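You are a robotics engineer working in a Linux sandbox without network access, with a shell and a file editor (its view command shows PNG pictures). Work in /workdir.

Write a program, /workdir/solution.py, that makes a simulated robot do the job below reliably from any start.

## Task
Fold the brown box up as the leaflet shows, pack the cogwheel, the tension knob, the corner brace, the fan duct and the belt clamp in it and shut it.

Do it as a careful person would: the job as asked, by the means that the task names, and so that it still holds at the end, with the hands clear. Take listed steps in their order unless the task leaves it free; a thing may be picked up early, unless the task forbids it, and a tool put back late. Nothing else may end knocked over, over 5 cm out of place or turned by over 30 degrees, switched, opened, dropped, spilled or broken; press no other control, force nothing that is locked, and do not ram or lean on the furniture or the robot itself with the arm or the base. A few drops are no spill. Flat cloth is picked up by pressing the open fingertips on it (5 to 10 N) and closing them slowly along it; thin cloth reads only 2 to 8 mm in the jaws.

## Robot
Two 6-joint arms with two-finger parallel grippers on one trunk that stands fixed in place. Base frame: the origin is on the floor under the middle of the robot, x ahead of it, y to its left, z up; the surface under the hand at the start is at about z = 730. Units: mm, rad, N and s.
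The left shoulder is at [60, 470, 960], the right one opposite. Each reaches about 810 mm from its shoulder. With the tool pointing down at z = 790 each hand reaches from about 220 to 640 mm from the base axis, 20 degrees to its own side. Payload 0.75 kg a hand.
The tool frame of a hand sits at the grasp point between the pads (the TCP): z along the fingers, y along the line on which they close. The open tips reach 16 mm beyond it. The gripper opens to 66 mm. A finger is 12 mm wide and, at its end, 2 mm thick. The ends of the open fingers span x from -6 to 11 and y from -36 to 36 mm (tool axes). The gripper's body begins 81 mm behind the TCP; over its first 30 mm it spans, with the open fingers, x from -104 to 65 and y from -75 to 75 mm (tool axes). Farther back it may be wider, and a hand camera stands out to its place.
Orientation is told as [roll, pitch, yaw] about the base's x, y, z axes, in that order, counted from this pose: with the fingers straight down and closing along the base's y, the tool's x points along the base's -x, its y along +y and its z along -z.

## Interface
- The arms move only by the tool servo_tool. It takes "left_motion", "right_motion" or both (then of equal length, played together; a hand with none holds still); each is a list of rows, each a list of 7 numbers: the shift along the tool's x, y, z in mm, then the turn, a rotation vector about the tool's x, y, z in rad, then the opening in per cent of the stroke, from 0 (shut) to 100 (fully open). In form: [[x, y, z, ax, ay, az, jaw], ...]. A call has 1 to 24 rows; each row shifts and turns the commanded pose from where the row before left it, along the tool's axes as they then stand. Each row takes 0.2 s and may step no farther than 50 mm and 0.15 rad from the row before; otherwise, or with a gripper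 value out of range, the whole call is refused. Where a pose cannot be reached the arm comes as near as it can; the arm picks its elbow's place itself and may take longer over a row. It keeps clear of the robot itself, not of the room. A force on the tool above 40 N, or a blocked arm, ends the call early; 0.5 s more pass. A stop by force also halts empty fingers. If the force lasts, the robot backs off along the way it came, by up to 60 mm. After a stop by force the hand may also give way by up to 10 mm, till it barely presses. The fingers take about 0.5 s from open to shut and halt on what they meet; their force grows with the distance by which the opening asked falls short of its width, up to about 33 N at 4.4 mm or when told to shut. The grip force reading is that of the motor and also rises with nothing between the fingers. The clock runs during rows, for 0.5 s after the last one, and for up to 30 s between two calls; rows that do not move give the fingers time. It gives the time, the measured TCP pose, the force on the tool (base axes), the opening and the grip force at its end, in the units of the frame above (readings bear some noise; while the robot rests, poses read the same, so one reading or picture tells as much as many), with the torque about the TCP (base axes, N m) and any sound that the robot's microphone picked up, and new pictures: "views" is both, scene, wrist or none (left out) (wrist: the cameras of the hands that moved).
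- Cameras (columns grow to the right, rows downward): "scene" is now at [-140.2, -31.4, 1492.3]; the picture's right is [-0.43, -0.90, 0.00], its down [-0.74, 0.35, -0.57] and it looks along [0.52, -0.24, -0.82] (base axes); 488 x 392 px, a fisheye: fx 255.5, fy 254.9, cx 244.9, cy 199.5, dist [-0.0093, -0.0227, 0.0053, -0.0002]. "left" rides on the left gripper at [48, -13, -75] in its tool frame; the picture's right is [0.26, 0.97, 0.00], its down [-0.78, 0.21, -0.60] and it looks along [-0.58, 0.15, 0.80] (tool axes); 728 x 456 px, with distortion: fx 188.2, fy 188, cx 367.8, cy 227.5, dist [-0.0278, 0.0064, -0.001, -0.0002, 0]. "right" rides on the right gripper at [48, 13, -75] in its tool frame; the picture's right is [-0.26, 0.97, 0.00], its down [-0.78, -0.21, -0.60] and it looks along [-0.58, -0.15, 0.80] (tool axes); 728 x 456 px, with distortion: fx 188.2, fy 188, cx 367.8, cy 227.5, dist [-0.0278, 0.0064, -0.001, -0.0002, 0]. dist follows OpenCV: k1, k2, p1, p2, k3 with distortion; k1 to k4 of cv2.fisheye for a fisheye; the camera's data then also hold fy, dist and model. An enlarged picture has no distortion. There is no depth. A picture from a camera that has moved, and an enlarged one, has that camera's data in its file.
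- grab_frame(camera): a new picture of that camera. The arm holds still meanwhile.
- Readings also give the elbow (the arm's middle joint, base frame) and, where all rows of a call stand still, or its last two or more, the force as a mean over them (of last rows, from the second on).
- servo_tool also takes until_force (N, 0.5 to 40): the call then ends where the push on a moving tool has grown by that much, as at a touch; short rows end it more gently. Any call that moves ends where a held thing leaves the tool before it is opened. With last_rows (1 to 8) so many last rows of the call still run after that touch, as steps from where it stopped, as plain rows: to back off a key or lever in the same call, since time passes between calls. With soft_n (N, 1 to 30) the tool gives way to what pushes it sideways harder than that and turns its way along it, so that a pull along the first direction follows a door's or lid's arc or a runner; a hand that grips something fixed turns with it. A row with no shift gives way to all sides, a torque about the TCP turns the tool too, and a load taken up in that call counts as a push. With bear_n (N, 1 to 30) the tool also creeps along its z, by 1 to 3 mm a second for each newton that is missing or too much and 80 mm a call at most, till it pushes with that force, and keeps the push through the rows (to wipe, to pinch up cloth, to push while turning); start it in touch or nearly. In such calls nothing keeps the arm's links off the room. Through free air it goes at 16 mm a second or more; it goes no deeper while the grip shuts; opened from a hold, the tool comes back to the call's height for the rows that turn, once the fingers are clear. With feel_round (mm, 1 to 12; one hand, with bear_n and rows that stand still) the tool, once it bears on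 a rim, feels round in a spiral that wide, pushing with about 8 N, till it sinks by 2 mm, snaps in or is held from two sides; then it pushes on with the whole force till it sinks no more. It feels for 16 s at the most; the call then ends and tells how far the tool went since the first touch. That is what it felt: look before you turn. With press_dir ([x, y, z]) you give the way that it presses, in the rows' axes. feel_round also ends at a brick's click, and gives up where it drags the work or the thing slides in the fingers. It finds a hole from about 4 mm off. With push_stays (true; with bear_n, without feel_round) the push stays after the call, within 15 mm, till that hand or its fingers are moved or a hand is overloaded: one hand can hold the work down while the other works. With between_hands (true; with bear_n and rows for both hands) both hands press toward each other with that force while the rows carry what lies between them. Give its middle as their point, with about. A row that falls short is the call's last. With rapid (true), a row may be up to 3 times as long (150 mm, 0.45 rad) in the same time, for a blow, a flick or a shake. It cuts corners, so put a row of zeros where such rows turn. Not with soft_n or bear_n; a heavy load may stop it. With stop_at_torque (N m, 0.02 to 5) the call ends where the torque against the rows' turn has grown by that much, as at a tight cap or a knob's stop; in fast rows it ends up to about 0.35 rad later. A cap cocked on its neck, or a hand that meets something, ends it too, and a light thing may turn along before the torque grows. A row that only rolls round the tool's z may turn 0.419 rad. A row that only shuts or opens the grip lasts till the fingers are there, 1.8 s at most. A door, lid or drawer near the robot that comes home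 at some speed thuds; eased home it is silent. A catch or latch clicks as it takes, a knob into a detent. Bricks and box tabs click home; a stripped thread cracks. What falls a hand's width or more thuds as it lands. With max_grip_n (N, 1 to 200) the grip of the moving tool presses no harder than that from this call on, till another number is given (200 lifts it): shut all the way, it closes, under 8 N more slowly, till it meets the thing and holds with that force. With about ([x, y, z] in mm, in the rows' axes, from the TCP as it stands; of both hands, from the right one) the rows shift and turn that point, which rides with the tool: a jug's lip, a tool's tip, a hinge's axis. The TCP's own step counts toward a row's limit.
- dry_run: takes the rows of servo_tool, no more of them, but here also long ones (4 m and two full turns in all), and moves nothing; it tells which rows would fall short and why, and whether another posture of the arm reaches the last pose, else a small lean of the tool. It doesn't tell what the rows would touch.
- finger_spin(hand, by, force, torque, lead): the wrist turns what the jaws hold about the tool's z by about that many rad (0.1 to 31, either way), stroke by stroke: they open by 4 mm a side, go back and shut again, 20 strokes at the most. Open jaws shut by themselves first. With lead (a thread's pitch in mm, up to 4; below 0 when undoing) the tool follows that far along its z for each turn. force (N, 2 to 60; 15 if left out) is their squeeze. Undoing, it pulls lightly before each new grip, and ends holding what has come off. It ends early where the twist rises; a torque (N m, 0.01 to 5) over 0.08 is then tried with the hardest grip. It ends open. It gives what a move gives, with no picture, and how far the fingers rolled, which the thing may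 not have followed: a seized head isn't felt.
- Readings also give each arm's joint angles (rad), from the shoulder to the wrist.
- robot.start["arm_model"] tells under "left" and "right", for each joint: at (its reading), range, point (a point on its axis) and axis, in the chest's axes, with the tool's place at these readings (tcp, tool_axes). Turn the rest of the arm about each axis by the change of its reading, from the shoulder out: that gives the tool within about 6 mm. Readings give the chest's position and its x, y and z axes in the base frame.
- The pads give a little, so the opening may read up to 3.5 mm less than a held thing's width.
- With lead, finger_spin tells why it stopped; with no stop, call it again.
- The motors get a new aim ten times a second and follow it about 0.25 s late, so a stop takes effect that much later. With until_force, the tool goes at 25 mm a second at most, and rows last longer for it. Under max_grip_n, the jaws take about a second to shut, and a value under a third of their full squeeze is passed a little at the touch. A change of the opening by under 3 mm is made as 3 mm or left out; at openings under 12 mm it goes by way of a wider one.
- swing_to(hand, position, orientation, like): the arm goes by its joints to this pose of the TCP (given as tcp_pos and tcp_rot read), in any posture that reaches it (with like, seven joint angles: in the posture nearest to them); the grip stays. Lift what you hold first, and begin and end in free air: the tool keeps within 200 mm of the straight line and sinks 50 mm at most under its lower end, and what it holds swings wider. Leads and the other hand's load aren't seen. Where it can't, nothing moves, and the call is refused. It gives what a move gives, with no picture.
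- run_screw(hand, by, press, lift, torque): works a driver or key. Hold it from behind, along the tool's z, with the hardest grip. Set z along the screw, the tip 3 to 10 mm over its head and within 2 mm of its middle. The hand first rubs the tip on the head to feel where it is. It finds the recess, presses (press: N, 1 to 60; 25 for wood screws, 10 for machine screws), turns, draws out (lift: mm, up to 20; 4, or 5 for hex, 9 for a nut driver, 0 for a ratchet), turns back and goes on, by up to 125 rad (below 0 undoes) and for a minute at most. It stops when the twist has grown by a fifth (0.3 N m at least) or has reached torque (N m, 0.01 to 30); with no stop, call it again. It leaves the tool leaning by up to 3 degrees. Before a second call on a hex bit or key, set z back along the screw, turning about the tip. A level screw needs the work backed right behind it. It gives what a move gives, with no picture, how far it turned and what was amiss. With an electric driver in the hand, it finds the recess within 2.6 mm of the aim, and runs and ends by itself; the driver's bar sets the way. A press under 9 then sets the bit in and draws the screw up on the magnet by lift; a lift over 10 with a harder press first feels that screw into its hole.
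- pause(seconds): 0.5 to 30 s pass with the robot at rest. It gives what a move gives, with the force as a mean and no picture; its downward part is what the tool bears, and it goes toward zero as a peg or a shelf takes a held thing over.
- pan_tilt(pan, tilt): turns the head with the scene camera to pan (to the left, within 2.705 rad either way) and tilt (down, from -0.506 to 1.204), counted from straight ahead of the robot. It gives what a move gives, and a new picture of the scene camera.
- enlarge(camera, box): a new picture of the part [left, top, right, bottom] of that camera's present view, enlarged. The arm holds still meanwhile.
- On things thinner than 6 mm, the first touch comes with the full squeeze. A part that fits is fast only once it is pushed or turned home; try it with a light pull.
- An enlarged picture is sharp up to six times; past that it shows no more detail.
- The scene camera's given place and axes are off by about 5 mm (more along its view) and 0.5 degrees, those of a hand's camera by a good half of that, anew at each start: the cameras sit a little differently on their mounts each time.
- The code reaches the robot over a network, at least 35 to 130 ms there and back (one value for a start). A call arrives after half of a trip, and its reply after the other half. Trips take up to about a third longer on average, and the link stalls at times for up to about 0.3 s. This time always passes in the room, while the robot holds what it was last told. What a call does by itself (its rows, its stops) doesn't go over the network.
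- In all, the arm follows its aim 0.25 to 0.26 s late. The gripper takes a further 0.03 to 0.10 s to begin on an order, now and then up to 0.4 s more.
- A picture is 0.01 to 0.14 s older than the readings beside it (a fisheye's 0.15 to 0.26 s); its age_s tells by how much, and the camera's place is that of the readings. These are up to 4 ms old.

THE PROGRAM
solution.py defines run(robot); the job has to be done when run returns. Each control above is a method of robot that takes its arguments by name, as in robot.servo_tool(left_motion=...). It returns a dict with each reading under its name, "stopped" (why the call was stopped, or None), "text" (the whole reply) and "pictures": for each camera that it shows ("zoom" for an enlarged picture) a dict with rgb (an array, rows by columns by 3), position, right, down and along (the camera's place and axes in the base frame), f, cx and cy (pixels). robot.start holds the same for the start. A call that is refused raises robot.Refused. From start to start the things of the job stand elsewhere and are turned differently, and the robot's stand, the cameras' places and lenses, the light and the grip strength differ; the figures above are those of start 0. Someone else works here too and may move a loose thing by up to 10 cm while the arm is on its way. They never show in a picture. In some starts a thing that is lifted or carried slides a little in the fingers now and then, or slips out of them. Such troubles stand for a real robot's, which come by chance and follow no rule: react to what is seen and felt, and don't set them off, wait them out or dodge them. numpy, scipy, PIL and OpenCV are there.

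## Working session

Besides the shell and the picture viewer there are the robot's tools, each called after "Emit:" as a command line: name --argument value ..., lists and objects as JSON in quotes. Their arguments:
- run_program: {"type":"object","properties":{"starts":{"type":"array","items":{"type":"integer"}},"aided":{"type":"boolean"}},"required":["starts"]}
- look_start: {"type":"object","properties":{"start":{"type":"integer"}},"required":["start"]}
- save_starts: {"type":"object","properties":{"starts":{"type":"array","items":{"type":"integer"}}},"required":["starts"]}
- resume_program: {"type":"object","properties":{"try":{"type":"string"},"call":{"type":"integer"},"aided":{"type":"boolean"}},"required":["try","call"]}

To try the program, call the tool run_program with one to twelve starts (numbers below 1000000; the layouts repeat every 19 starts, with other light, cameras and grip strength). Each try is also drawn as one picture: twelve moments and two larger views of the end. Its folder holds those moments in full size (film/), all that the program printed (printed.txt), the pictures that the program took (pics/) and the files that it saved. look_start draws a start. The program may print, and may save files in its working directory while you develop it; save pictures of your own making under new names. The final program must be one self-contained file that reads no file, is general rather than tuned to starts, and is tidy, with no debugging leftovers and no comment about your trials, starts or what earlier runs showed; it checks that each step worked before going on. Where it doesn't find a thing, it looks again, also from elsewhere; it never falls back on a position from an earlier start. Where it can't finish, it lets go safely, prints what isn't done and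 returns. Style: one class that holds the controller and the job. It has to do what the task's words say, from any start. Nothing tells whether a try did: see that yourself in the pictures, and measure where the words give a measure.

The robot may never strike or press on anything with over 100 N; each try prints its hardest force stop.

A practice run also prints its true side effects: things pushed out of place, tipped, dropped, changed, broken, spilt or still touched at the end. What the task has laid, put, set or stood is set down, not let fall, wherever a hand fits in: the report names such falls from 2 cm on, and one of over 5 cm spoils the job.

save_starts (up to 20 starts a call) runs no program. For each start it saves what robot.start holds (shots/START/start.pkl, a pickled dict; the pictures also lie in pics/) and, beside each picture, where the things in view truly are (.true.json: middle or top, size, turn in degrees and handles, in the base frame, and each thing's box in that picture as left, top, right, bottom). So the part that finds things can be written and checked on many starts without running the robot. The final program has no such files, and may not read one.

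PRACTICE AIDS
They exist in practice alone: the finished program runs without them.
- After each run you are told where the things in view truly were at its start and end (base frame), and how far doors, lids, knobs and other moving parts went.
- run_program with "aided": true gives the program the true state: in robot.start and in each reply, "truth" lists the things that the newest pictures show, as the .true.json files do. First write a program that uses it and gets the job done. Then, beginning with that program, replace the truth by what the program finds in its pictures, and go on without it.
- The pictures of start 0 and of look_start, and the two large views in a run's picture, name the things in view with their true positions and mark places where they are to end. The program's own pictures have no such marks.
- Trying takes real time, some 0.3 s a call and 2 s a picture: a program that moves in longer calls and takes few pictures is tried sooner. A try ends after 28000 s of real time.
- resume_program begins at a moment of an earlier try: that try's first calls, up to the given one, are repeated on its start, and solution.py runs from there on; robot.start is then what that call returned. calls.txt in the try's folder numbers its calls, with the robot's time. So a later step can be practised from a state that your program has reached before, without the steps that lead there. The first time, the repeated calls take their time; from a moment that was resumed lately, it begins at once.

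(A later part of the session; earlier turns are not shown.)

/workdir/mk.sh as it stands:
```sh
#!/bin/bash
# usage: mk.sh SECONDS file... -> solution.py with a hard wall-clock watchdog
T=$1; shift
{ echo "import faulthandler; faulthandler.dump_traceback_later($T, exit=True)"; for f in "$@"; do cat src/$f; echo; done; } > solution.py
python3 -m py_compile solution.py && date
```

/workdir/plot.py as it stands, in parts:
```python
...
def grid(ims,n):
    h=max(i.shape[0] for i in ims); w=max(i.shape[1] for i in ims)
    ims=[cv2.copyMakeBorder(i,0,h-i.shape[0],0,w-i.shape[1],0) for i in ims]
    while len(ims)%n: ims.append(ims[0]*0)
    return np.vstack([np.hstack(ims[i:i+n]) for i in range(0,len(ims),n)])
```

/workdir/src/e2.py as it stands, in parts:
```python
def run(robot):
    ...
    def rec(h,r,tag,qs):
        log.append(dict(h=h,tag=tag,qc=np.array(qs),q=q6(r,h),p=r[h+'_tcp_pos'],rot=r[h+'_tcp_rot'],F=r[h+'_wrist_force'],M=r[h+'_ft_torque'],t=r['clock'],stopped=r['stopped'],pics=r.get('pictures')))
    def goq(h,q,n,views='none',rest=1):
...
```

```bash
cd /workdir
cat > src/head.py <<'EOF'
"""Folds the flat brown box as its leaflet shows, packs five parts in it and shuts it."""
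import cv2
import numpy as np
from scipy.ndimage import gaussian_filter1d
from scipy.spatial.transform import Rotation

cv2.setNumThreads(1)

# ---- the robot (mm, rad; joints: waist, shoulder, elbow, forearm roll, wrist pitch, wrist roll)
HANDS = ("right", "left")
SIDE = {"right": 1, "left": -1}
UPPER_ARM, ELBOW_KINK, FOREARM, HAND_LENGTH = 305.85, 0.196, 300.0, 200.0
JOINT_LOW = np.array([-3.05, -1.81, 0.3, -3.05, -1.83, -3.05])
JOINT_HIGH = np.array([3.05, 1.22, 3.1, 3.05, 2.19, 3.05])
DOWN = np.diag([-1.0, 1.0, -1.0])
STROKE, TIP = 66.0, 16.0
TABLE = 730.0
X, Y, Z = np.eye(3)

# ---- the blank, lying flat: x across it, y toward the front wall, z up from the table
CARD = 3.0


def both_sides(name, parent, hinge, axis, outline):
    """The far (+x) panel and its mirror image, the near (-x) one."""
    return {name + s: (parent + s if parent == "side" else parent, (k * hinge[0], hinge[1]),
                       (axis[0], k * axis[1]), [(k * x, y) for x, y in outline])
            for s, k in (("+", 1), ("-", -1))}


def across(*half):
    return list(half) + [(-x, y) for x, y in reversed(half)]


# name: (parent, point on the crease, axis of the fold, outline)
PANELS = {
    "base": (None, (0, 0), (1, 0), across((86.5, -81.5), (86.5, 81.5))),
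    **both_sides("side", "base", (86.5, 0), (0, -1), [(86.5, -78), (131.5, -78), (131.5, 78.3), (86.5, 78.3)]),
    **both_sides("front ear", "side", (0, 78.3), (1, 0),
                 [(89.5, 78.3), (129.5, 78.3), (129.5, 118), (120, 137), (89.5, 137)]),
    **both_sides("back ear", "side", (0, -78), (-1, 0),
                 [(89.5, -78), (129.5, -78), (129.5, -109.5), (120, -130), (89.5, -130)]),
    "front": ("base", (0, 81.5), (1, 0), across((87, 81.5), (87, 126.6))),
    "top": ("front", (0, 126.6), (1, 0), across((84, 126.6), (84, 133.4))),
    "inner": ("top", (0, 133.4), (1, 0), across((83.5, 133.4), (80.5, 176))),
    "back": ("base", (0, -81.5), (-1, 0), across((87, -81.5), (87, -127))),
    "lid": ("back", (0, -127), (-1, 0), across((82, -127), (82, -279))),
    **both_sides("wing", "lid", (82, 0), (0, -1),
                 [(82, -132), (95, -140), (107, -153), (118.5, -172), (118.5, -257), (82, -270)]),
    "flap": ("lid", (0, -279), (-1, 0), across((77, -279), (66, -315))),
}
# the dark creases, slits and slots of the flat blank: (from, to, width)
DARK_LINES = [((-25, 81.5), (25, 81.5), 5), ((-84, -81.5), (84, -81.5), 5), ((-80, 130), (80, 130), 11),
              ((-80, -126.3), (80, -126.3), 6), ((-76, -278), (76, -278), 5)] + [
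    ((k * a[0], a[1]), (k * b[0], b[1]), w) for k in (1, -1) for a, b, w in (
        ((86.5, -76), (86.5, 76), 5), ((90, 78.4), (129, 78.4), 5), ((90, -78), (129, -78), 5),
        ((81.6, -134), (81.6, -268), 5), ((88.3, 80), (88.3, 126), 2.5), ((88.3, -80), (88.3, -126), 2.5),
        ((31, 75.2), (64, 75.2), 3.5))]


class Unfinished(Exception):
    """A step could not be done."""


def vec(*v):
    return np.array(v, float)


def unit(v):
    return v / np.linalg.norm(v, axis=-1, keepdims=True)


def turn(v):
    """The rotation matrix of a rotation vector."""
    return cv2.Rodrigues(np.asarray(v, float))[0]


def rotvec(R):
    return Rotation.from_matrix(R).as_rotvec()


def frame(R=None, p=(0, 0, 0)):
    T = np.eye(4)
    T[:3, 3] = p
    if R is not None:
        T[:3, :3] = R
    return T


def apply(T, points):
    return np.asarray(points, float) @ T[:3, :3].T + T[:3, 3]


def about(point, v):
    """The motion that turns by the rotation vector v about a point."""
    R = turn(v)
    return frame(R, point - R @ point)


def blend(A, B, s):
    return frame(A[:3, :3] @ turn(s * rotvec(A[:3, :3].T @ B[:3, :3])), A[:3, 3] + s * (B[:3, 3] - A[:3, 3]))


def shoulder(hand):
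    return vec(60, -470 * SIDE[hand], 960)


def chain(hand, q):
    """The tool's pose, and each joint's axis and a point on it."""
    s, root = SIDE[hand], shoulder(hand)
    waist = turn(Z * s * q[0])
    elbow = root + waist @ vec(np.sin(q[1] + ELBOW_KINK), 0, np.cos(q[1] + ELBOW_KINK)) * UPPER_ARM
    fore = waist @ turn(Y * (q[1] + q[2]))
    wrist = elbow + fore[:, 2] * FOREARM
    rolled = fore @ turn(Z * s * q[3])
    R = rolled @ turn(Y * q[4]) @ turn(Z * s * q[5])
    axes = np.array([s * Z, waist[:, 1], waist[:, 1], s * fore[:, 2], rolled[:, 1], s * R[:, 2]])
    return frame(R, wrist + R[:, 2] * HAND_LENGTH), axes, np.array([root, root, elbow, wrist, wrist, wrist])


def solve_joints(hand, T, like):
    """The joint angles for a tool pose that lie nearest to `like`, or None beyond reach."""
    s = SIDE[hand]
    w = T[:3, 3] - T[:3, 2] * HAND_LENGTH - shoulder(hand)
    c = (w @ w - UPPER_ARM ** 2 - FOREARM ** 2) / (2 * UPPER_ARM * FOREARM)
    if abs(c) > 1:
        return None
    waist, bend = np.arctan2(w[1], w[0]), np.arccos(c)
    lift = np.arctan2(np.hypot(w[0], w[1]), w[2]) - np.arctan2(FOREARM * np.sin(bend), UPPER_ARM + FOREARM * c)
    M = (turn(Z * waist) @ turn(Y * (lift + bend))).T @ T[:3, :3]
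    options = []
    for k in (1, -1):
        q = vec(s * waist, lift - ELBOW_KINK, bend + ELBOW_KINK, s * np.arctan2(k * M[1, 2], k * M[0, 2]),
                k * np.arccos(np.clip(M[2, 2], -1, 1)), s * np.arctan2(k * M[2, 1], -k * M[2, 0]))
        options.append(q)
    return min(options, key=lambda q: abs(q[3] - like[3]) + abs(q[4] - like[4]))


def gravity(hand, q):
    """The torque (N m) that the arm's weight puts on each joint."""
    T, axes, at = chain(hand, q)
    load = np.zeros(6)
    for mass, centre, last in ((0.8, (at[0] + at[2]) / 2, 2), (0.7, (at[2] + at[3]) / 2, 3),
                               (0.9, at[3] + T[:3, 2] * 80, 5)):
        arm = centre - at[:last]
        load[:last] += mass * 9.81e-3 * (arm[:, 0] * axes[:last, 1] - arm[:, 1] * axes[:last, 0])
    return load


def tool_pose(tip, along, closing):
    """The pose with the point between the fingertips at `tip`, the fingers `along` and closing as told."""
    z = unit(np.asarray(along, float))
    y = unit(closing - z * (closing @ z))
    return frame(np.array([np.cross(y, z), y, z]).T, tip - z * TIP)


def panel_frames(angles):
    """Each panel's motion from the flat blank, for the given crease angles."""
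    frames = {"base": np.eye(4)}
    for name, (parent, point, axis, _) in PANELS.items():
        if parent:
            frames[name] = frames[parent] @ about(vec(*point, CARD / 2), vec(*axis, 0) * angles.get(name, 0))
    return frames


def camera_pose(picture):
    u, _, vt = np.linalg.svd(np.array([picture["right"], picture["down"], picture["along"]], float).T)
    return frame(u @ vt, picture["position"])


def project(picture, pose, points):
    """The pixels of points for a camera at `pose`; points out of its field land far outside."""
    c = (np.asarray(points, float) - pose[:3, 3]) @ pose[:3, :3]
    depth = np.maximum(c[..., 2], 1e-3)
    x, y = c[..., 0] / depth, c[..., 1] / depth
    r2 = np.clip(x * x + y * y, 1e-12, 9)
    k = picture.get("dist")
    if picture.get("model") == "radial":
        g = 1 + r2 * (k[0] + r2 * (k[1] + r2 * k[4]))
        x, y = x * g + 2 * k[2] * x * y + k[3] * (r2 + 2 * x * x), y * g + k[2] * (r2 + 2 * y * y) + 2 * k[3] * x * y
    elif picture.get("model") == "fisheye":
        t = np.arctan(np.sqrt(r2))
        g = t * (1 + k[0] * t ** 2 + k[1] * t ** 4 + k[2] * t ** 6 + k[3] * t ** 8) / np.sqrt(r2)
        x, y = x * g, y * g
    pixels = np.stack([x * picture["f"] + picture["cx"], y * picture.get("fy", picture["f"]) + picture["cy"]], -1)
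    return np.where((r2 < 9)[..., None], pixels, -1e4)


def sample(image, pixels):
    flat = pixels.reshape(len(pixels), -1, 2).astype(np.float32)
    return cv2.remap(image, flat, None, cv2.INTER_LINEAR).reshape(pixels.shape[:-1] + image.shape[2:])


def brown_shades(picture):
    """The log brightness of a picture, and where it shows card or wood."""
    rgb = picture["rgb"].astype(np.float32)
    r, g, b = rgb.transpose(2, 0, 1)
    grey = rgb.mean(2)
    brown = ((r > b * 1.15) & (r < g * 1.55) & (r > g) & (grey > 45)).astype(np.uint8)
    brown = cv2.erode(cv2.morphologyEx(brown, cv2.MORPH_CLOSE, np.ones((7, 7))), np.ones((5, 5)))
    return np.log(grey + 5), brown.astype(np.float32)
EOF
cat > src/ctl.py <<'EOF'

class BoxPacker:
    """The controller of both arms and the job."""

    def __init__(self, robot):
        self.robot = robot
        self.now = robot.start
        self.rng = np.random.default_rng(0)
        self.errors = {h: np.zeros(18) for h in HANDS}     # joint zeros, camera mount, arm mount
        self.scene_error = np.eye(4)
        self.aim = {h: self.joints(h) for h in HANDS}      # joint readings wanted
        self.sent = {}                                     # tool poses commanded
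        self.way = {h: np.zeros(6) for h in HANDS}         # the way each joint last moved, -1 to 1
        self.gap = {h: STROKE for h in HANDS}
        self.box = np.eye(4)
        self.angles = {}

    # ---- the arms

    def joints(self, hand):
        return np.array(self.now[hand + "_joint angles"], float)[[0, 1, 3, 4, 5, 6]]

    def mount(self, hand):
        e = self.errors[hand]
        return frame(p=e[12:15]) @ about(shoulder(hand), e[15:])

    def pose_at(self, hand, q):
        """Where the tool truly is at these joint readings."""
        return self.mount(hand) @ chain(hand, q + self.errors[hand][:6])[0]

    def pose(self, hand):
        return self.pose_at(hand, self.joints(hand))

    def joints_for(self, hand, T, like=vec(0, 0, 0, 0, 1, 0)):
        """The joint readings at which the tool truly is at T, or None if the arm can't get there."""
        zeros = self.errors[hand][:6]
        q = solve_joints(hand, np.linalg.inv(self.mount(hand)) @ T, like)
        if q is None or (q - zeros < JOINT_LOW + 0.03).any() or (q - zeros > JOINT_HIGH - 0.03).any():
            return None
        return q - zeros

    def command(self, hand, q, way):
        """The pose to ask for so that the soft joints, moving that way, come to rest at q."""
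        load = gravity(hand, q)
        sag = vec(0, 0.005 + 0.0028 * load[1], 0.005, 0.0115 * load[3] - 0.001, 0.0128 * load[4], 0)
        friction = vec(0.0025, 0.0087 + 0.0014 * abs(load[1]), 0.0076, 0.0015, 0.002, 0.0025)
        return chain(hand, q - sag + way * friction)[0]

    def swing(self, hand, q):
        """Goes to q through free air; this also tells for certain what pose is commanded."""
        self.way[hand] = np.clip((q - self.joints(hand)) / 0.01, -1, 1)
        T = self.command(hand, q, self.way[hand])
        angles = Rotation.from_matrix(T[:3, :3] @ DOWN).as_euler("xyz")
        self.now = self.robot.swing_to(hand=hand, position=T[:3, 3].tolist(), orientation=angles.tolist(),
                                       like=np.insert(q, 2, 0).tolist())
        self.aim[hand], self.sent[hand] = q, T

    def play(self, tracks, **options):
        """Plays {hand: [(joints, gap), ...]}, one entry for each 0.2 s."""
        count = max(map(len, tracks.values()))
        rows = {h: [] for h in tracks}
        for i in range(count):
            steps, parts = {}, 1
            for h, track in tracks.items():
                q, gap = track[min(i, len(track) - 1)]
                self.way[h] = np.clip(self.way[h] + (q - self.aim[h]) / 0.002, -1, 1)
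                T = self.command(h, q, self.way[h])
                step = np.linalg.inv(self.sent[h]) @ T
                parts = max(parts, int(np.linalg.norm(step[:3, 3]) / 49) + 1,
                            int(np.linalg.norm(rotvec(step[:3, :3])) / 0.148) + 1)
                steps[h] = step
                self.aim[h], self.sent[h], self.gap[h] = q, T, gap
            for h, step in steps.items():
                for k in range(parts):
                    part = np.linalg.inv(blend(np.eye(4), step, k / parts)) @ blend(np.eye(4), step, (k + 1) / parts)
                    rows[h].append([*part[:3, 3].tolist(), *rotvec(part[:3, :3]).tolist(),
                                    float(np.clip(100 * self.gap[h] / STROKE, 0, 100))])
        total = len(next(iter(rows.values())))
        for first in range(0, total, 24):
            began = self.now["clock"]
            self.now = self.robot.servo_tool(**{h + "_motion": r[first:first + 24] for h, r in rows.items()}, **options)
            if self.now["stopped"] or "fell short" in self.now["text"]:
                return False
        return True

    def track(self, hand, waypoints, speed):
        """Joint steps along straight lines through [(pose, gap), ...] at `speed` mm/s."""
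        q, gap = self.aim[hand], self.gap[hand]
        T, steps = self.pose_at(hand, q), []
        for goal, new_gap in waypoints:
            new_gap = gap if new_gap is None else new_gap
            length = max(np.linalg.norm(goal[:3, 3] - T[:3, 3]), abs(new_gap - gap) / 2,
                         np.linalg.norm(rotvec(T[:3, :3].T @ goal[:3, :3])) * max(80, speed * 1.5))
            n = max(1, int(np.ceil(length / (0.2 * speed) - 0.05)))
            for i in range(1, n + 1):
                q = self.joints_for(hand, blend(T, goal, i / n), q)
                if q is None:
                    raise Unfinished(f"the {hand} arm does not reach")
                steps.append((q, gap + (new_gap - gap) * i / n))
            T, gap = goal, new_gap
        return steps

    def move(self, hand, waypoints, speed=150, rest=0, **options):
        steps = self.track(hand, waypoints, speed)
        return self.play({hand: steps + steps[-1:] * rest}, **options)

    def travel(self, hand, T, gap=None, **options):
        """Goes to T by turning the joints evenly."""
        start, goal = self.aim[hand], self.joints_for(hand, T)
        if goal is None:
            raise Unfinished(f"the {hand} arm does not reach")
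        poses = [chain(hand, start + (goal - start) * s)[0] for s in np.linspace(0, 1, 9)]
        n = int(8 * max(max(np.linalg.norm(a[:3, 3] - b[:3, 3]) / 42, np.linalg.norm(rotvec(a[:3, :3].T @ b[:3, :3])) / 0.135)
                        for a, b in zip(poses, poses[1:]))) + 1
        gap = self.gap[hand] if gap is None else gap
        return self.play({hand: [(start + (goal - start) * min(i / n, 1), gap) for i in range(1, n + 2)]}, **options)

    def park_pose(self, hand):
        return frame(DOWN, (330, -400 * SIDE[hand], 1030))
EOF
cat > src/see.py <<'EOF'

    # ---- the cameras

    def hand_view(self, hand, picture=None):
        """A picture of a hand's camera and where that camera truly is."""
        if picture is None:
            picture = self.robot.grab_frame(camera=hand)["pictures"][hand]
        e = self.errors[hand]
        in_tool = np.linalg.inv(chain(hand, self.joints(hand))[0]) @ camera_pose(picture)
        in_tool = frame(turn(e[9:12]) @ in_tool[:3, :3], in_tool[:3, 3] + e[6:9])
        return picture, self.pose(hand) @ in_tool

    def scene_view(self, points):
        """An enlarged picture of the scene camera that holds the points, and where that camera truly is."""
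        pixels = project(self.scene, self.scene_error @ camera_pose(self.scene), points)
        middle, half = (pixels.max(0) + pixels.min(0)) / 2, np.ptp(pixels, axis=0).max() / 2 + 2
        size = self.scene["rgb"].shape[1::-1]
        box = np.r_[np.maximum(middle - half, 0), np.minimum(middle + half, size)]
        picture = self.robot.enlarge(camera="scene", box=[int(v) for v in box])["pictures"]["zoom"]
        return picture, self.scene_error @ camera_pose(picture)

    def search(self, profiles, offsets, J, spread, start, rounds=14, wide=True):
        """The parameters at which most line pieces meet a peak of their profiles (cross-entropy search)."""
        rows, step = np.arange(len(profiles)), offsets[1] - offsets[0]
        sharp = np.maximum(profiles, 0)
        blurred = gaussian_filter1d(sharp, 3, axis=1) * 1.5
        mean, cov = np.zeros(len(spread)), np.diag(spread ** 2) * (1 if wide else 0.1)
        for k in range(rounds):
            table = blurred if wide and k < 6 else sharp
            tried = self.rng.multivariate_normal(mean, cov, 5000 if wide and k < 3 else 800)
            at = np.clip((tried @ J.T - offsets[0]) / step, 0, len(offsets) - 1.001)
            low = at.astype(int)
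            score = (table[rows, low] + (at - low) * (table[rows, low + 1] - table[rows, low])).sum(1)
            best = tried[np.argsort(0.25 * (((tried + start) / spread) ** 2).sum(1) - score)[:60]]
            mean, cov = best.mean(0), np.cov(best.T) + 0.1 * cov
        at = np.clip(np.round((J @ mean - offsets[0]) / step).astype(int), 0, len(offsets) - 1)
        return mean, profiles[rows, at]

    def place_camera(self, picture, pose, spread):
        """Fits a camera's pose to the dark lines of the flat blank; gives it with its information matrix."""
        shades, brown = brown_shades(picture)
        ends = []
        for a, b, width in DARK_LINES:
            cuts = np.linspace(vec(*a, CARD), vec(*b, CARD), max(1, round(np.hypot(*np.subtract(a, b)) / 22)) + 1)
            ends += [(p, q, width) for p, q in zip(cuts, cuts[1:])]
        A, B = (apply(self.box, [e[i] for e in ends]) for i in (0, 1))
        widths, middle, along = np.array([e[2] for e in ends]), (A + B) / 2, unit(B - A)
        moved = np.zeros(6)
        for reach in (34, 20, 18):
            sight = middle - pose[:3, 3]
            normal = unit(np.cross(along, sight))
            offsets = np.arange(-reach, reach + 0.1, 0.5)
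            points = (A[:, None, None] + (B - A)[:, None, None] * np.linspace(0.05, 0.95, 12)[:, None]
                      + normal[:, None, None] * offsets[:, None, None])
            pixels = project(picture, pose, points)
            light, seen = sample(shades, pixels).mean(2), sample(brown, pixels).min(2)
            sigma = 2 * np.maximum(widths * np.abs((normal * np.cross(along, Z)).sum(1)) / 2.2,
                                   0.8 * np.linalg.norm(sight, axis=1) / picture["f"])
            profiles = np.array([np.tanh(gaussian_filter1d(g, s, order=2, mode="nearest") * s * s / 0.03)
                                 * (gaussian_filter1d(v, 1.2 * s, mode="nearest") > 0.97)
                                 for g, v, s in zip(light, seen, sigma)])
            J = -np.c_[normal, np.cross(sight, normal)]
            step, scores = self.search(profiles, offsets, J, spread, moved, wide=reach > 30)
            moved += step
            pose = frame(turn(step[3:]) @ pose[:3, :3], pose[:3, 3] + step[:3])
        good = scores > 0.2
        if good.sum() < 20 or good.sum() < 0.8 * (scores != 0).sum():
            return None
        return pose, J[good].T @ J[good] / 0.6 ** 2

    def find_blank(self):
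        """Finds the flat blank by matching its dark lines in a top view of the table."""
        low, high, step = vec(100, -680), vec(700, 260), 2.0
        picture, pose = self.scene_view([vec(x, y, TABLE) for x in (210, 620) for y in (-600, 150)])
        gx, gy = np.meshgrid(*(np.arange(a, b, step) for a, b in zip(low, high)), indexing="ij")
        pixels = project(picture, pose, np.stack([gx, gy, 0 * gx + TABLE + CARD], -1))
        light, seen = (sample(image, pixels) for image in brown_shades(picture))
        seen = cv2.erode(seen, np.ones((9, 9))) > 0.9
        dark = (np.tanh((cv2.GaussianBlur(light, (0, 0), 3) - cv2.GaussianBlur(light, (0, 0), 1)) / 0.02) * seen)
        dark, best = np.float32(dark), []
        for yaw in np.radians(np.arange(-180, 180, 1.5)):
            lines, R = np.zeros((321, 321), np.float32), turn(Z * yaw)[:2, :2]
            for a, b, _ in DARK_LINES:
                cv2.line(lines, *(tuple(int(v) for v in (R @ p / step + 160)[::-1] * 16) for p in (a, b)), 1, 1, shift=4)
            lines = cv2.GaussianBlur(lines, (0, 0), 1) - cv2.GaussianBlur(lines, (0, 0), 3)
            match = cv2.filter2D(dark, -1, lines, borderType=cv2.BORDER_CONSTANT)
            best.append((match.max(), yaw, np.unravel_index(match.argmax(), match.shape)))
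        _, yaw, cell = max(best)
        self.box = frame(turn(Z * yaw), (*(low + step * np.array(cell)), TABLE))
        fit = self.place_camera(picture, pose, vec(3, 3, 3, 0.005, 0.005, 0.02))
        return fit and (np.linalg.inv(self.box) @ fit[0], fit[1], camera_pose(picture))

    def calibrate(self, scene_fit):
        """Looks at the blank from several postures and works out the errors of both arms and all cameras."""
        views = []
        for hand in HANDS:
            for offset, lean, heading, roll in (
                    ((0, 10, 190), 0.25, 0.0, 0.0), ((-30, 50, 120), 0.55, -0.7, -0.5), ((20, -20, 130), 0.2, 0.8, -1.3),
                    ((30, 40, 110), 0.5, 0.7, -0.8), ((10, 0, 150), 0.0, 0.0, -0.2), ((-20, 30, 110), 0.1, 0.0, 1.0),
                    ((0, 60, 150), 0.4, -0.3, 1.9)):
                T = self.viewpoint(hand, offset, lean, heading, roll)
                if T is None:
                    continue
                self.travel(hand, T, STROKE, views="wrist")
                picture, pose = self.hand_view(hand, self.now["pictures"][hand])
                fit = self.place_camera(picture, pose, vec(7, 7, 5, 0.04, 0.04, 0.04))
                if fit:
                    in_tool = np.linalg.inv(chain(hand, self.joints(hand))[0]) @ camera_pose(picture)
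                    views.append((hand, self.joints(hand), in_tool, np.linalg.inv(self.box) @ fit[0], fit[1]))
                    self.adjust(views, scene_fit)
            self.move(hand, [(frame(p=(0, 0, 60)) @ self.pose_at(hand, self.aim[hand]), None)])
            self.travel(hand, self.park_pose(hand))
        self.views = views
        if min(sum(v[0] == h for v in views) for h in HANDS) < 4:
            raise Unfinished("the hands' cameras did not make out the blank")

    def viewpoint(self, hand, offset, lean, heading, roll):
        """A pose over the blank, leaning away from the arm's shoulder, drawn in till the arm reaches it."""
        s = SIDE[hand]
        tip = self.box[:3, 3] + offset
        tip[0] = np.clip(tip[0], 310, 420)
        for _ in range(12):
            out = unit((tip - shoulder(hand)) * (1, 1, 0))
            R = turn(np.cross(turn(Z * s * heading) @ out, Z) * lean) @ turn(Z * s * roll) @ DOWN
            q = self.joints_for(hand, frame(R, tip))
            if q is not None and q[2] > 0.7 and q[4] > 0.3:
                return frame(R, tip)
            tip = tip - out * 15 * (q is None or q[2] <= 0.7)
            lean += 0.04 if q is None or q[2] <= 0.7 else -0.08
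        return None

    def adjust(self, views, scene_fit):
        """Least squares over all views for the arms' errors, the scene camera's error and the blank's place."""
        one_arm = [0.02, 0.01, 0.01, 0.04, 0.04, 0.04] + [3] * 3 + [0.006] * 3 + [3] * 3 + [0.005] * 3
        spread = np.array(one_arm * 2 + [5] * 3 + [0.009] * 3 + [50, 50, 0.3])
        box, scene = self.box, scene_fit[2]

        def unpack(x):
            self.errors = {"right": x[:18], "left": x[18:36]}
            self.scene_error = frame(p=x[36:39]) @ about(scene[:3, 3], x[39:42])
            self.box = frame(turn(Z * x[44]) @ box[:3, :3], box[:3, 3] + (x[42], x[43], 0))

        def weight(information):
            noise = np.linalg.inv(information + np.diag(vec(9, 9, 9, 0.05, 0.05, 0.05) ** -2))
            return np.linalg.cholesky(np.linalg.inv(noise + np.diag(vec(0.3, 0.3, 0.3, 1e-3, 1e-3, 1e-3) ** 2))).T

        def misfit(x):
            unpack(x)
            pairs = [(self.scene_error @ scene, scene_fit[0])]
            for hand, q, in_tool, seen, _ in views:
                e = self.errors[hand]
                pairs.append((self.pose_at(hand, q) @ frame(turn(e[9:12]) @ in_tool[:3, :3], in_tool[:3, 3] + e[6:9]), seen))
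            out = []
            for (held, seen), w in zip(pairs, weights):
                seen = self.box @ seen
                r = w @ np.r_[seen[:3, 3] - held[:3, 3], cv2.Rodrigues(seen[:3, :3] @ held[:3, :3].T)[0].ravel()]
                out.append(r / (1 + r @ r / 30) ** 0.25)
            return np.concatenate(out + [x / spread])

        weights = [weight(scene_fit[1])] + [weight(v[4]) for v in views]
        x = np.zeros(len(spread))
        x[:36] = np.r_[self.errors["right"], self.errors["left"]]
        for _ in range(4):
            r = misfit(x)
            J = np.array([(misfit(x + d * 1e-3) - r) / 1e-3 for d in np.diag(spread)]).T
            x = x - np.linalg.lstsq(J, r, rcond=None)[0] * spread
        self.misfit = misfit(x)

    def prepare(self):
        for hand in HANDS:
            self.swing(hand, self.joints_for(hand, self.park_pose(hand)))
        self.now = self.robot.pan_tilt(pan=-0.2, tilt=0.95)
        self.scene = self.now["pictures"]["scene"]
        scene_fit = self.find_blank()
        if not scene_fit:
            raise Unfinished("the flat box was not found")
        self.calibrate(scene_fit)
EOF
cat > src/dev.py <<'EOF'

import pickle, os, time, sys
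np.set_printoptions(precision=1, suppress=True, linewidth=220)
TN={'left side':'side+','right side':'side-','left front ear':'front ear+','right front ear':'front ear-','left back ear':'back ear+','right back ear':'back ear-','front wall':'front','wall top':'top','inner wall':'inner','back wall':'back','lid':'lid','left lid wing':'wing+','right lid wing':'wing-','lid flap':'flap'}
class Spy:
    def __init__(s,robot,n0=0): s.r=robot; s.start=robot.start; s.Refused=robot.Refused; s.n=n0; s.truth={}; s.log=[]; s.note(robot.start)
    def note(s,r):
        s.fresh={t['name']:t for t in (r.get('truth') or [])}; s.truth.update(s.fresh)
    def __getattr__(s,name):
        def f(**k):
            r=getattr(s.r,name)(**k); s.n+=1; s.note(r)
            if r.get('stopped'): print('   !!',s.n,name,r['stopped'])
            elif name=='servo_tool':
                extra=[l for l in r['text'].split('\n') if not l.startswith(('clock','left_','right_','chest','head','left joints','right joints'))]
                if extra: print('   ::',s.n,extra)
            return r
        return f
def save(job,tag):
    d={k:v for k,v in job.__dict__.items() if k!='robot'}; d['_n']=job.robot.n
    pickle.dump(d,open(f'st_{tag}.pkl','wb')); print(f'[saved {tag} at call {job.robot.n}, t={job.now["clock"]}]')
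def load(robot,run,tag):
    d=pickle.load(open(f'/workdir/runs/{run}/st_{tag}.pkl','rb')); job=BoxPacker.__new__(BoxPacker); job.robot=Spy(robot,d.pop('_n')); job.__dict__.update(d); return job
def tstate(job):
    T=job.robot.fresh; b=T.get('brown box')
    s=f"box {b['centre']} {b['yaw']-180 if b['yaw']>0 else b['yaw']+180} tilt {b.get('tilt')}" if b else 'box ?'
    return s+' | '+' '.join(f"{TN[k[10:]]}={v['now']:.0f}" for k,v in T.items() if k[10:] in TN and abs(v['now'])>0.5)
def tips(job,h):
    T=np.linalg.inv(job.box)@job.pose(h); w=job.now[h+'_width']/2
    return f"{h[0]} tips {apply(T,[0,w,TIP])} {apply(T,[0,-w,TIP])} w {2*w:.1f} gf {job.now[h+'_grip_force']} F {job.box[:3,:3].T@np.array(job.now[h+'_wrist_force'])}"
def show(job,tag,*hs): print(f'{job.robot.n} {tag}:',' ; '.join(tips(job,h) for h in hs),tstate(job))
def snap(job,tag,r=170,c=(0,0,20)):
    v=job.scene_view([apply(job.box,vec(*c)+[a*r,b*r,0]) for a,b in ((1,0),(-1,0),(0,1),(0,-1))]); keep(job,tag,v); return v
def keep(job,tag,v):
    job.robot.log.append(tag); n=len(job.robot.log)
    cv2.imwrite(f'p{n:02d}_{tag}.png',v[0]['rgb'][:,:,::-1]); pickle.dump(dict(view=v,truth=job.robot.fresh,box=job.box,angles=dict(job.angles),tools={h:(job.pose(h),job.now[h+'_width']) for h in HANDS}),open(f'p{n:02d}_{tag}.pkl','wb'))
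EOF
cat > src/x1.py <<'EOF'
def run(robot):
    job=BoxPacker(Spy(robot)); t=time.process_time()
    job.prepare()
    print('cpu',time.process_time()-t,'box',job.box[:3,3],np.degrees(rotvec(job.box[:3,:3])),job.robot.truth['brown box'])
    np.set_printoptions(precision=3)
    print(job.errors,len(job.views),np.linalg.norm(job.misfit[:-45].reshape(-1,6),axis=1))
    np.set_printoptions(precision=1)
    save(job,'cal')
    # photograph the right gripper with the left camera
    job.travel('right',frame(DOWN,(400,-120,930)))
    job.travel('left',tool_pose(vec(380,50,1020),vec(0,-1,-0.1),X))
    for k,(roll,gap) in enumerate(((0,66),(np.pi/2,66),(np.pi/2,0),(-np.pi/2,66),(np.pi/4,66))):
        job.travel('right',frame(turn(Z*roll)@DOWN,(380,-120,930)),gap)
        job.move('right',[(job.pose_at('right',job.aim['right']),gap)],rest=3)
        p,pose=job.hand_view('left'); keep(job,f'g{k}',(p,pose))
        px=project(p,pose,[apply(job.pose('right'),[0,0,-50])])[0]
        z=robot.enlarge(camera='left',box=[int(max(0,px[0]-130)),int(max(0,px[1]-85)),int(px[0]+130),int(px[1]+85)])['pictures']['zoom']
        keep(job,f'gz{k}',job.hand_view('left',z))
        if k in (1,2): keep(job,f'own{k}',job.hand_view('right'))
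EOF
./mk.sh 400 head.py ctl.py see.py dev.py x1.py
```

```text
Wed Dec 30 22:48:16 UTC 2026
```

Emit:
run_program --starts '[18]' --aided true

```text
start 18: the program ran to its end; ended at 87 s after 48 calls; force stops 0; side effects: none; picture: runs/007_start18/film.png
truly, at the start (base frame, mm): brown box middle [404.0, -144.0, 731.0], turned 170.0 degrees; cogwheel middle [613.0, 172.0, 738.0], turned -156.0 degrees; brown box inside top [404.0, -146.0, 733.0], turned 170.0 degrees; tension knob middle [462.0, 131.0, 738.0], turned 95.0 degrees; corner brace middle [564.0, 105.0, 739.0], turned -170.0 degrees; fan duct middle [473.0, 245.0, 738.0], turned 7.0 degrees; belt clamp middle [398.0, 122.0, 738.0], turned 79.0 degrees; brown box right side middle [297.0, -125.0, 731.0], turned to -0.0 degrees (shut 90.0, open 0.0); top bearing middle [375.0, 360.0, 735.0], turned -90.0 degrees; bed spacer middle [440.0, 375.0, 738.0], turned -90.0 degrees; hand knob middle [315.0, 360.0, 739.0], turned -90.0 degrees; brown box right front ear middle [316.0, -20.0, 731.0], turned to -0.0 degrees (shut 90.0, open 0.0); brown box front wall middle [423.0, -42.0, 731.0], turned to -0.0 degrees (shut 90.0, open 0.0); brown box right back ear middle [278.0, -227.0, 731.0], turned to 0.0 degrees (shut 90.0, open 0.0); brown box wall top middle [427.0, -16.0, 731.0], turned to -0.0 degrees (shut 90.0, open 0.0); brown box back wall middle [386.0, -247.0, 731.0], turned to -0.0 degrees (shut 90.0, open 0.0)
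truly, at the end (base frame, mm): brown box middle [404.0, -144.0, 731.0], turned 170.0 degrees; cogwheel middle [613.0, 172.0, 738.0], turned -156.0 degrees; brown box inside top [404.0, -146.0, 733.0], turned 170.0 degrees; tension knob middle [462.0, 131.0, 738.0], turned 95.0 degrees; corner brace middle [564.0, 105.0, 739.0], turned -170.0 degrees; fan duct middle [473.0, 245.0, 738.0], turned 7.0 degrees; belt clamp middle [398.0, 122.0, 738.0], turned 79.0 degrees; brown box right side middle [297.0, -125.0, 731.0], turned to -0.0 degrees (shut 90.0, open 0.0); brown box front wall middle [423.0, -42.0, 731.0], turned to -0.0 degrees (shut 90.0, open 0.0); brown box wall top middle [427.0, -16.0, 731.0], turned to -0.0 degrees (shut 90.0, open 0.0); brown box right front ear middle [316.0, -20.0, 731.0], turned to -0.0 degrees (shut 90.0, open 0.0); brown box back wall middle [386.0, -247.0, 731.0], turned to -0.0 degrees (shut 90.0, open 0.0); brown box inner wall middle [432.0, 9.0, 731.0], turned to -0.0 degrees (shut 90.0, open 0.0); brown box left side middle [512.0, -164.0, 731.0], turned to 0.0 degrees (shut 90.0, open 0.0); brown box right back ear middle [278.0, -227.0, 731.0], turned to 0.0 degrees (shut 90.0, open 0.0); brown box left front ear middle [531.0, -59.0, 731.0], turned to -0.0 degrees (shut 90.0, open 0.0)
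truly, parts that move: brown box right side turns from 90 (shut) to 0 (open) degrees: -0 at the start, -0 to -0 on the way, -0 at the end; brown box right front ear turns from 90 (shut) to 0 (open) degrees: -0 at the start, -0 to -0 on the way, -0 at the end; brown box front wall turns from 90 (shut) to 0 (open) degrees: -0 at the start, -0 to -0 on the way, -0 at the end; brown box right back ear turns from 90 (shut) to 0 (open) degrees: 0 at the start, 0 to 0 on the way, 0 at the end; brown box wall top turns from 90 (shut) to 0 (open) degrees: -0 at the start, -0 to -0 on the way, -0 at the end; brown box back wall turns from 90 (shut) to 0 (open) degrees: -0 at the start, -0 to -0 on the way, -0 at the end; brown box lid flap turns from 90 (shut) to 0 (open) degrees: 0 at the start, 0 to 0 on the way, 0 at the end; brown box lid turns from 90 (shut) to 0 (open) degrees: -0 at the start, -0 to -0 on the way, -0 at the end
cpu 5.834371246 box [ 403.7 -145.9  730. ] [  0.    0.  -10.6] {'name': 'brown box', 'centre': [404.0, -144.0, 731.0], 'size': [173.0, 163.0, 3.0], 'yaw': 170.0, 'tilt': 0, 'foot_top_z': [730.0, 733.0]}
{'right': array([ 0.013, -0.004, -0.005, -0.047,  0.024, -0.003,  3.709, -0.937, -4.896, -0.003, -0.004,  0.   ,  2.308,  1.85 ,  0.351, -0.001,  0.004,  0.001]), 'left': array([-0.006,  0.003, -0.001,  0.011,  0.008, -0.02 , -3.031,  0.779,  3.835, -0.01 ,  0.001,  0.001, -0.008, -0.288, -0.398,  0.   , -0.001,  0.001])} 14 [0.259 2.491 1.42  1.513 0.756 2.594 1.678 1.617 1.196 1.462 2.789 0.894 2.469 1.343 1.964]
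[saved cal at call 22, t=53.3]
```

```bash
cd /workdir; cat > tools.py <<'EOF'
import sys,glob,pickle,os
for f in ('head.py',): exec(open('/workdir/src/'+f).read())
from plot import *
np.set_printoptions(precision=2,suppress=True,linewidth=220)
def lastrun(start=None):
    return sorted(glob.glob('/workdir/runs/*_start'+('*' if start is None else str(start))))[-1]
def pics(run,pat='*'): return [(os.path.basename(f)[:-4],pickle.load(open(f,'rb'))) for f in sorted(glob.glob(f'{run}/p[0-9][0-9]_{pat}.pkl'))]
EOF
cat > a11.py <<'EOF'
from tools import *
ims=[]
for n,d in pics('runs/007_start18','gz*'):
    p,pose=d['view']; T=d['tools']['right'][0]
    # rectify onto the plane through the tool axis that faces the camera best
    v=T[:3,:3].T@(pose[:3,3]-T[:3,3]); ax=0 if abs(v[1])>abs(v[0]) else 1
    s=2.6; a,z=np.meshgrid(np.arange(-120,120,1/s),np.arange(-150,25,1/s))
    P=np.zeros(a.shape+(3,)); P[...,ax]=a; P[...,2]=z
    if ax==0: P[...,1]=np.sign(v[1])*d['tools']['right'][1]/2
    im=sample(p['rgb'],project(p,pose,apply(T,P))); im=(255*(im/255.)**0.5).astype(np.uint8)[:,:,::-1].copy()
    for k in range(-120,121,20): cv2.line(im,(int((k+120)*s),0),(int((k+120)*s),8),(0,0,255)); cv2.putText(im,str(k),(int((k+120)*s)-10,20),0,0.35,(0,0,255))
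    for k in range(-140,21,20): cv2.line(im,(0,int((k+150)*s)),(700,int((k+150)*s)),(0,0,255)); cv2.putText(im,str(k),(0,int((k+150)*s)-2),0,0.35,(0,0,255))
    cv2.putText(im,n+' '+'xy'[ax]+str(v.round()),(40,440),0,0.5,(255,0,0)); ims.append(im)
d=pics('runs/007_start18','gz4')[0][1]; ims[-1]=(255*(d['view'][0]['rgb'][:,50:670,::-1]/255.)**0.5).astype(np.uint8)
cv2.imwrite('v/a.png',grid(ims,3))
EOF
python3 a11.py
```

```text
(no output)
```

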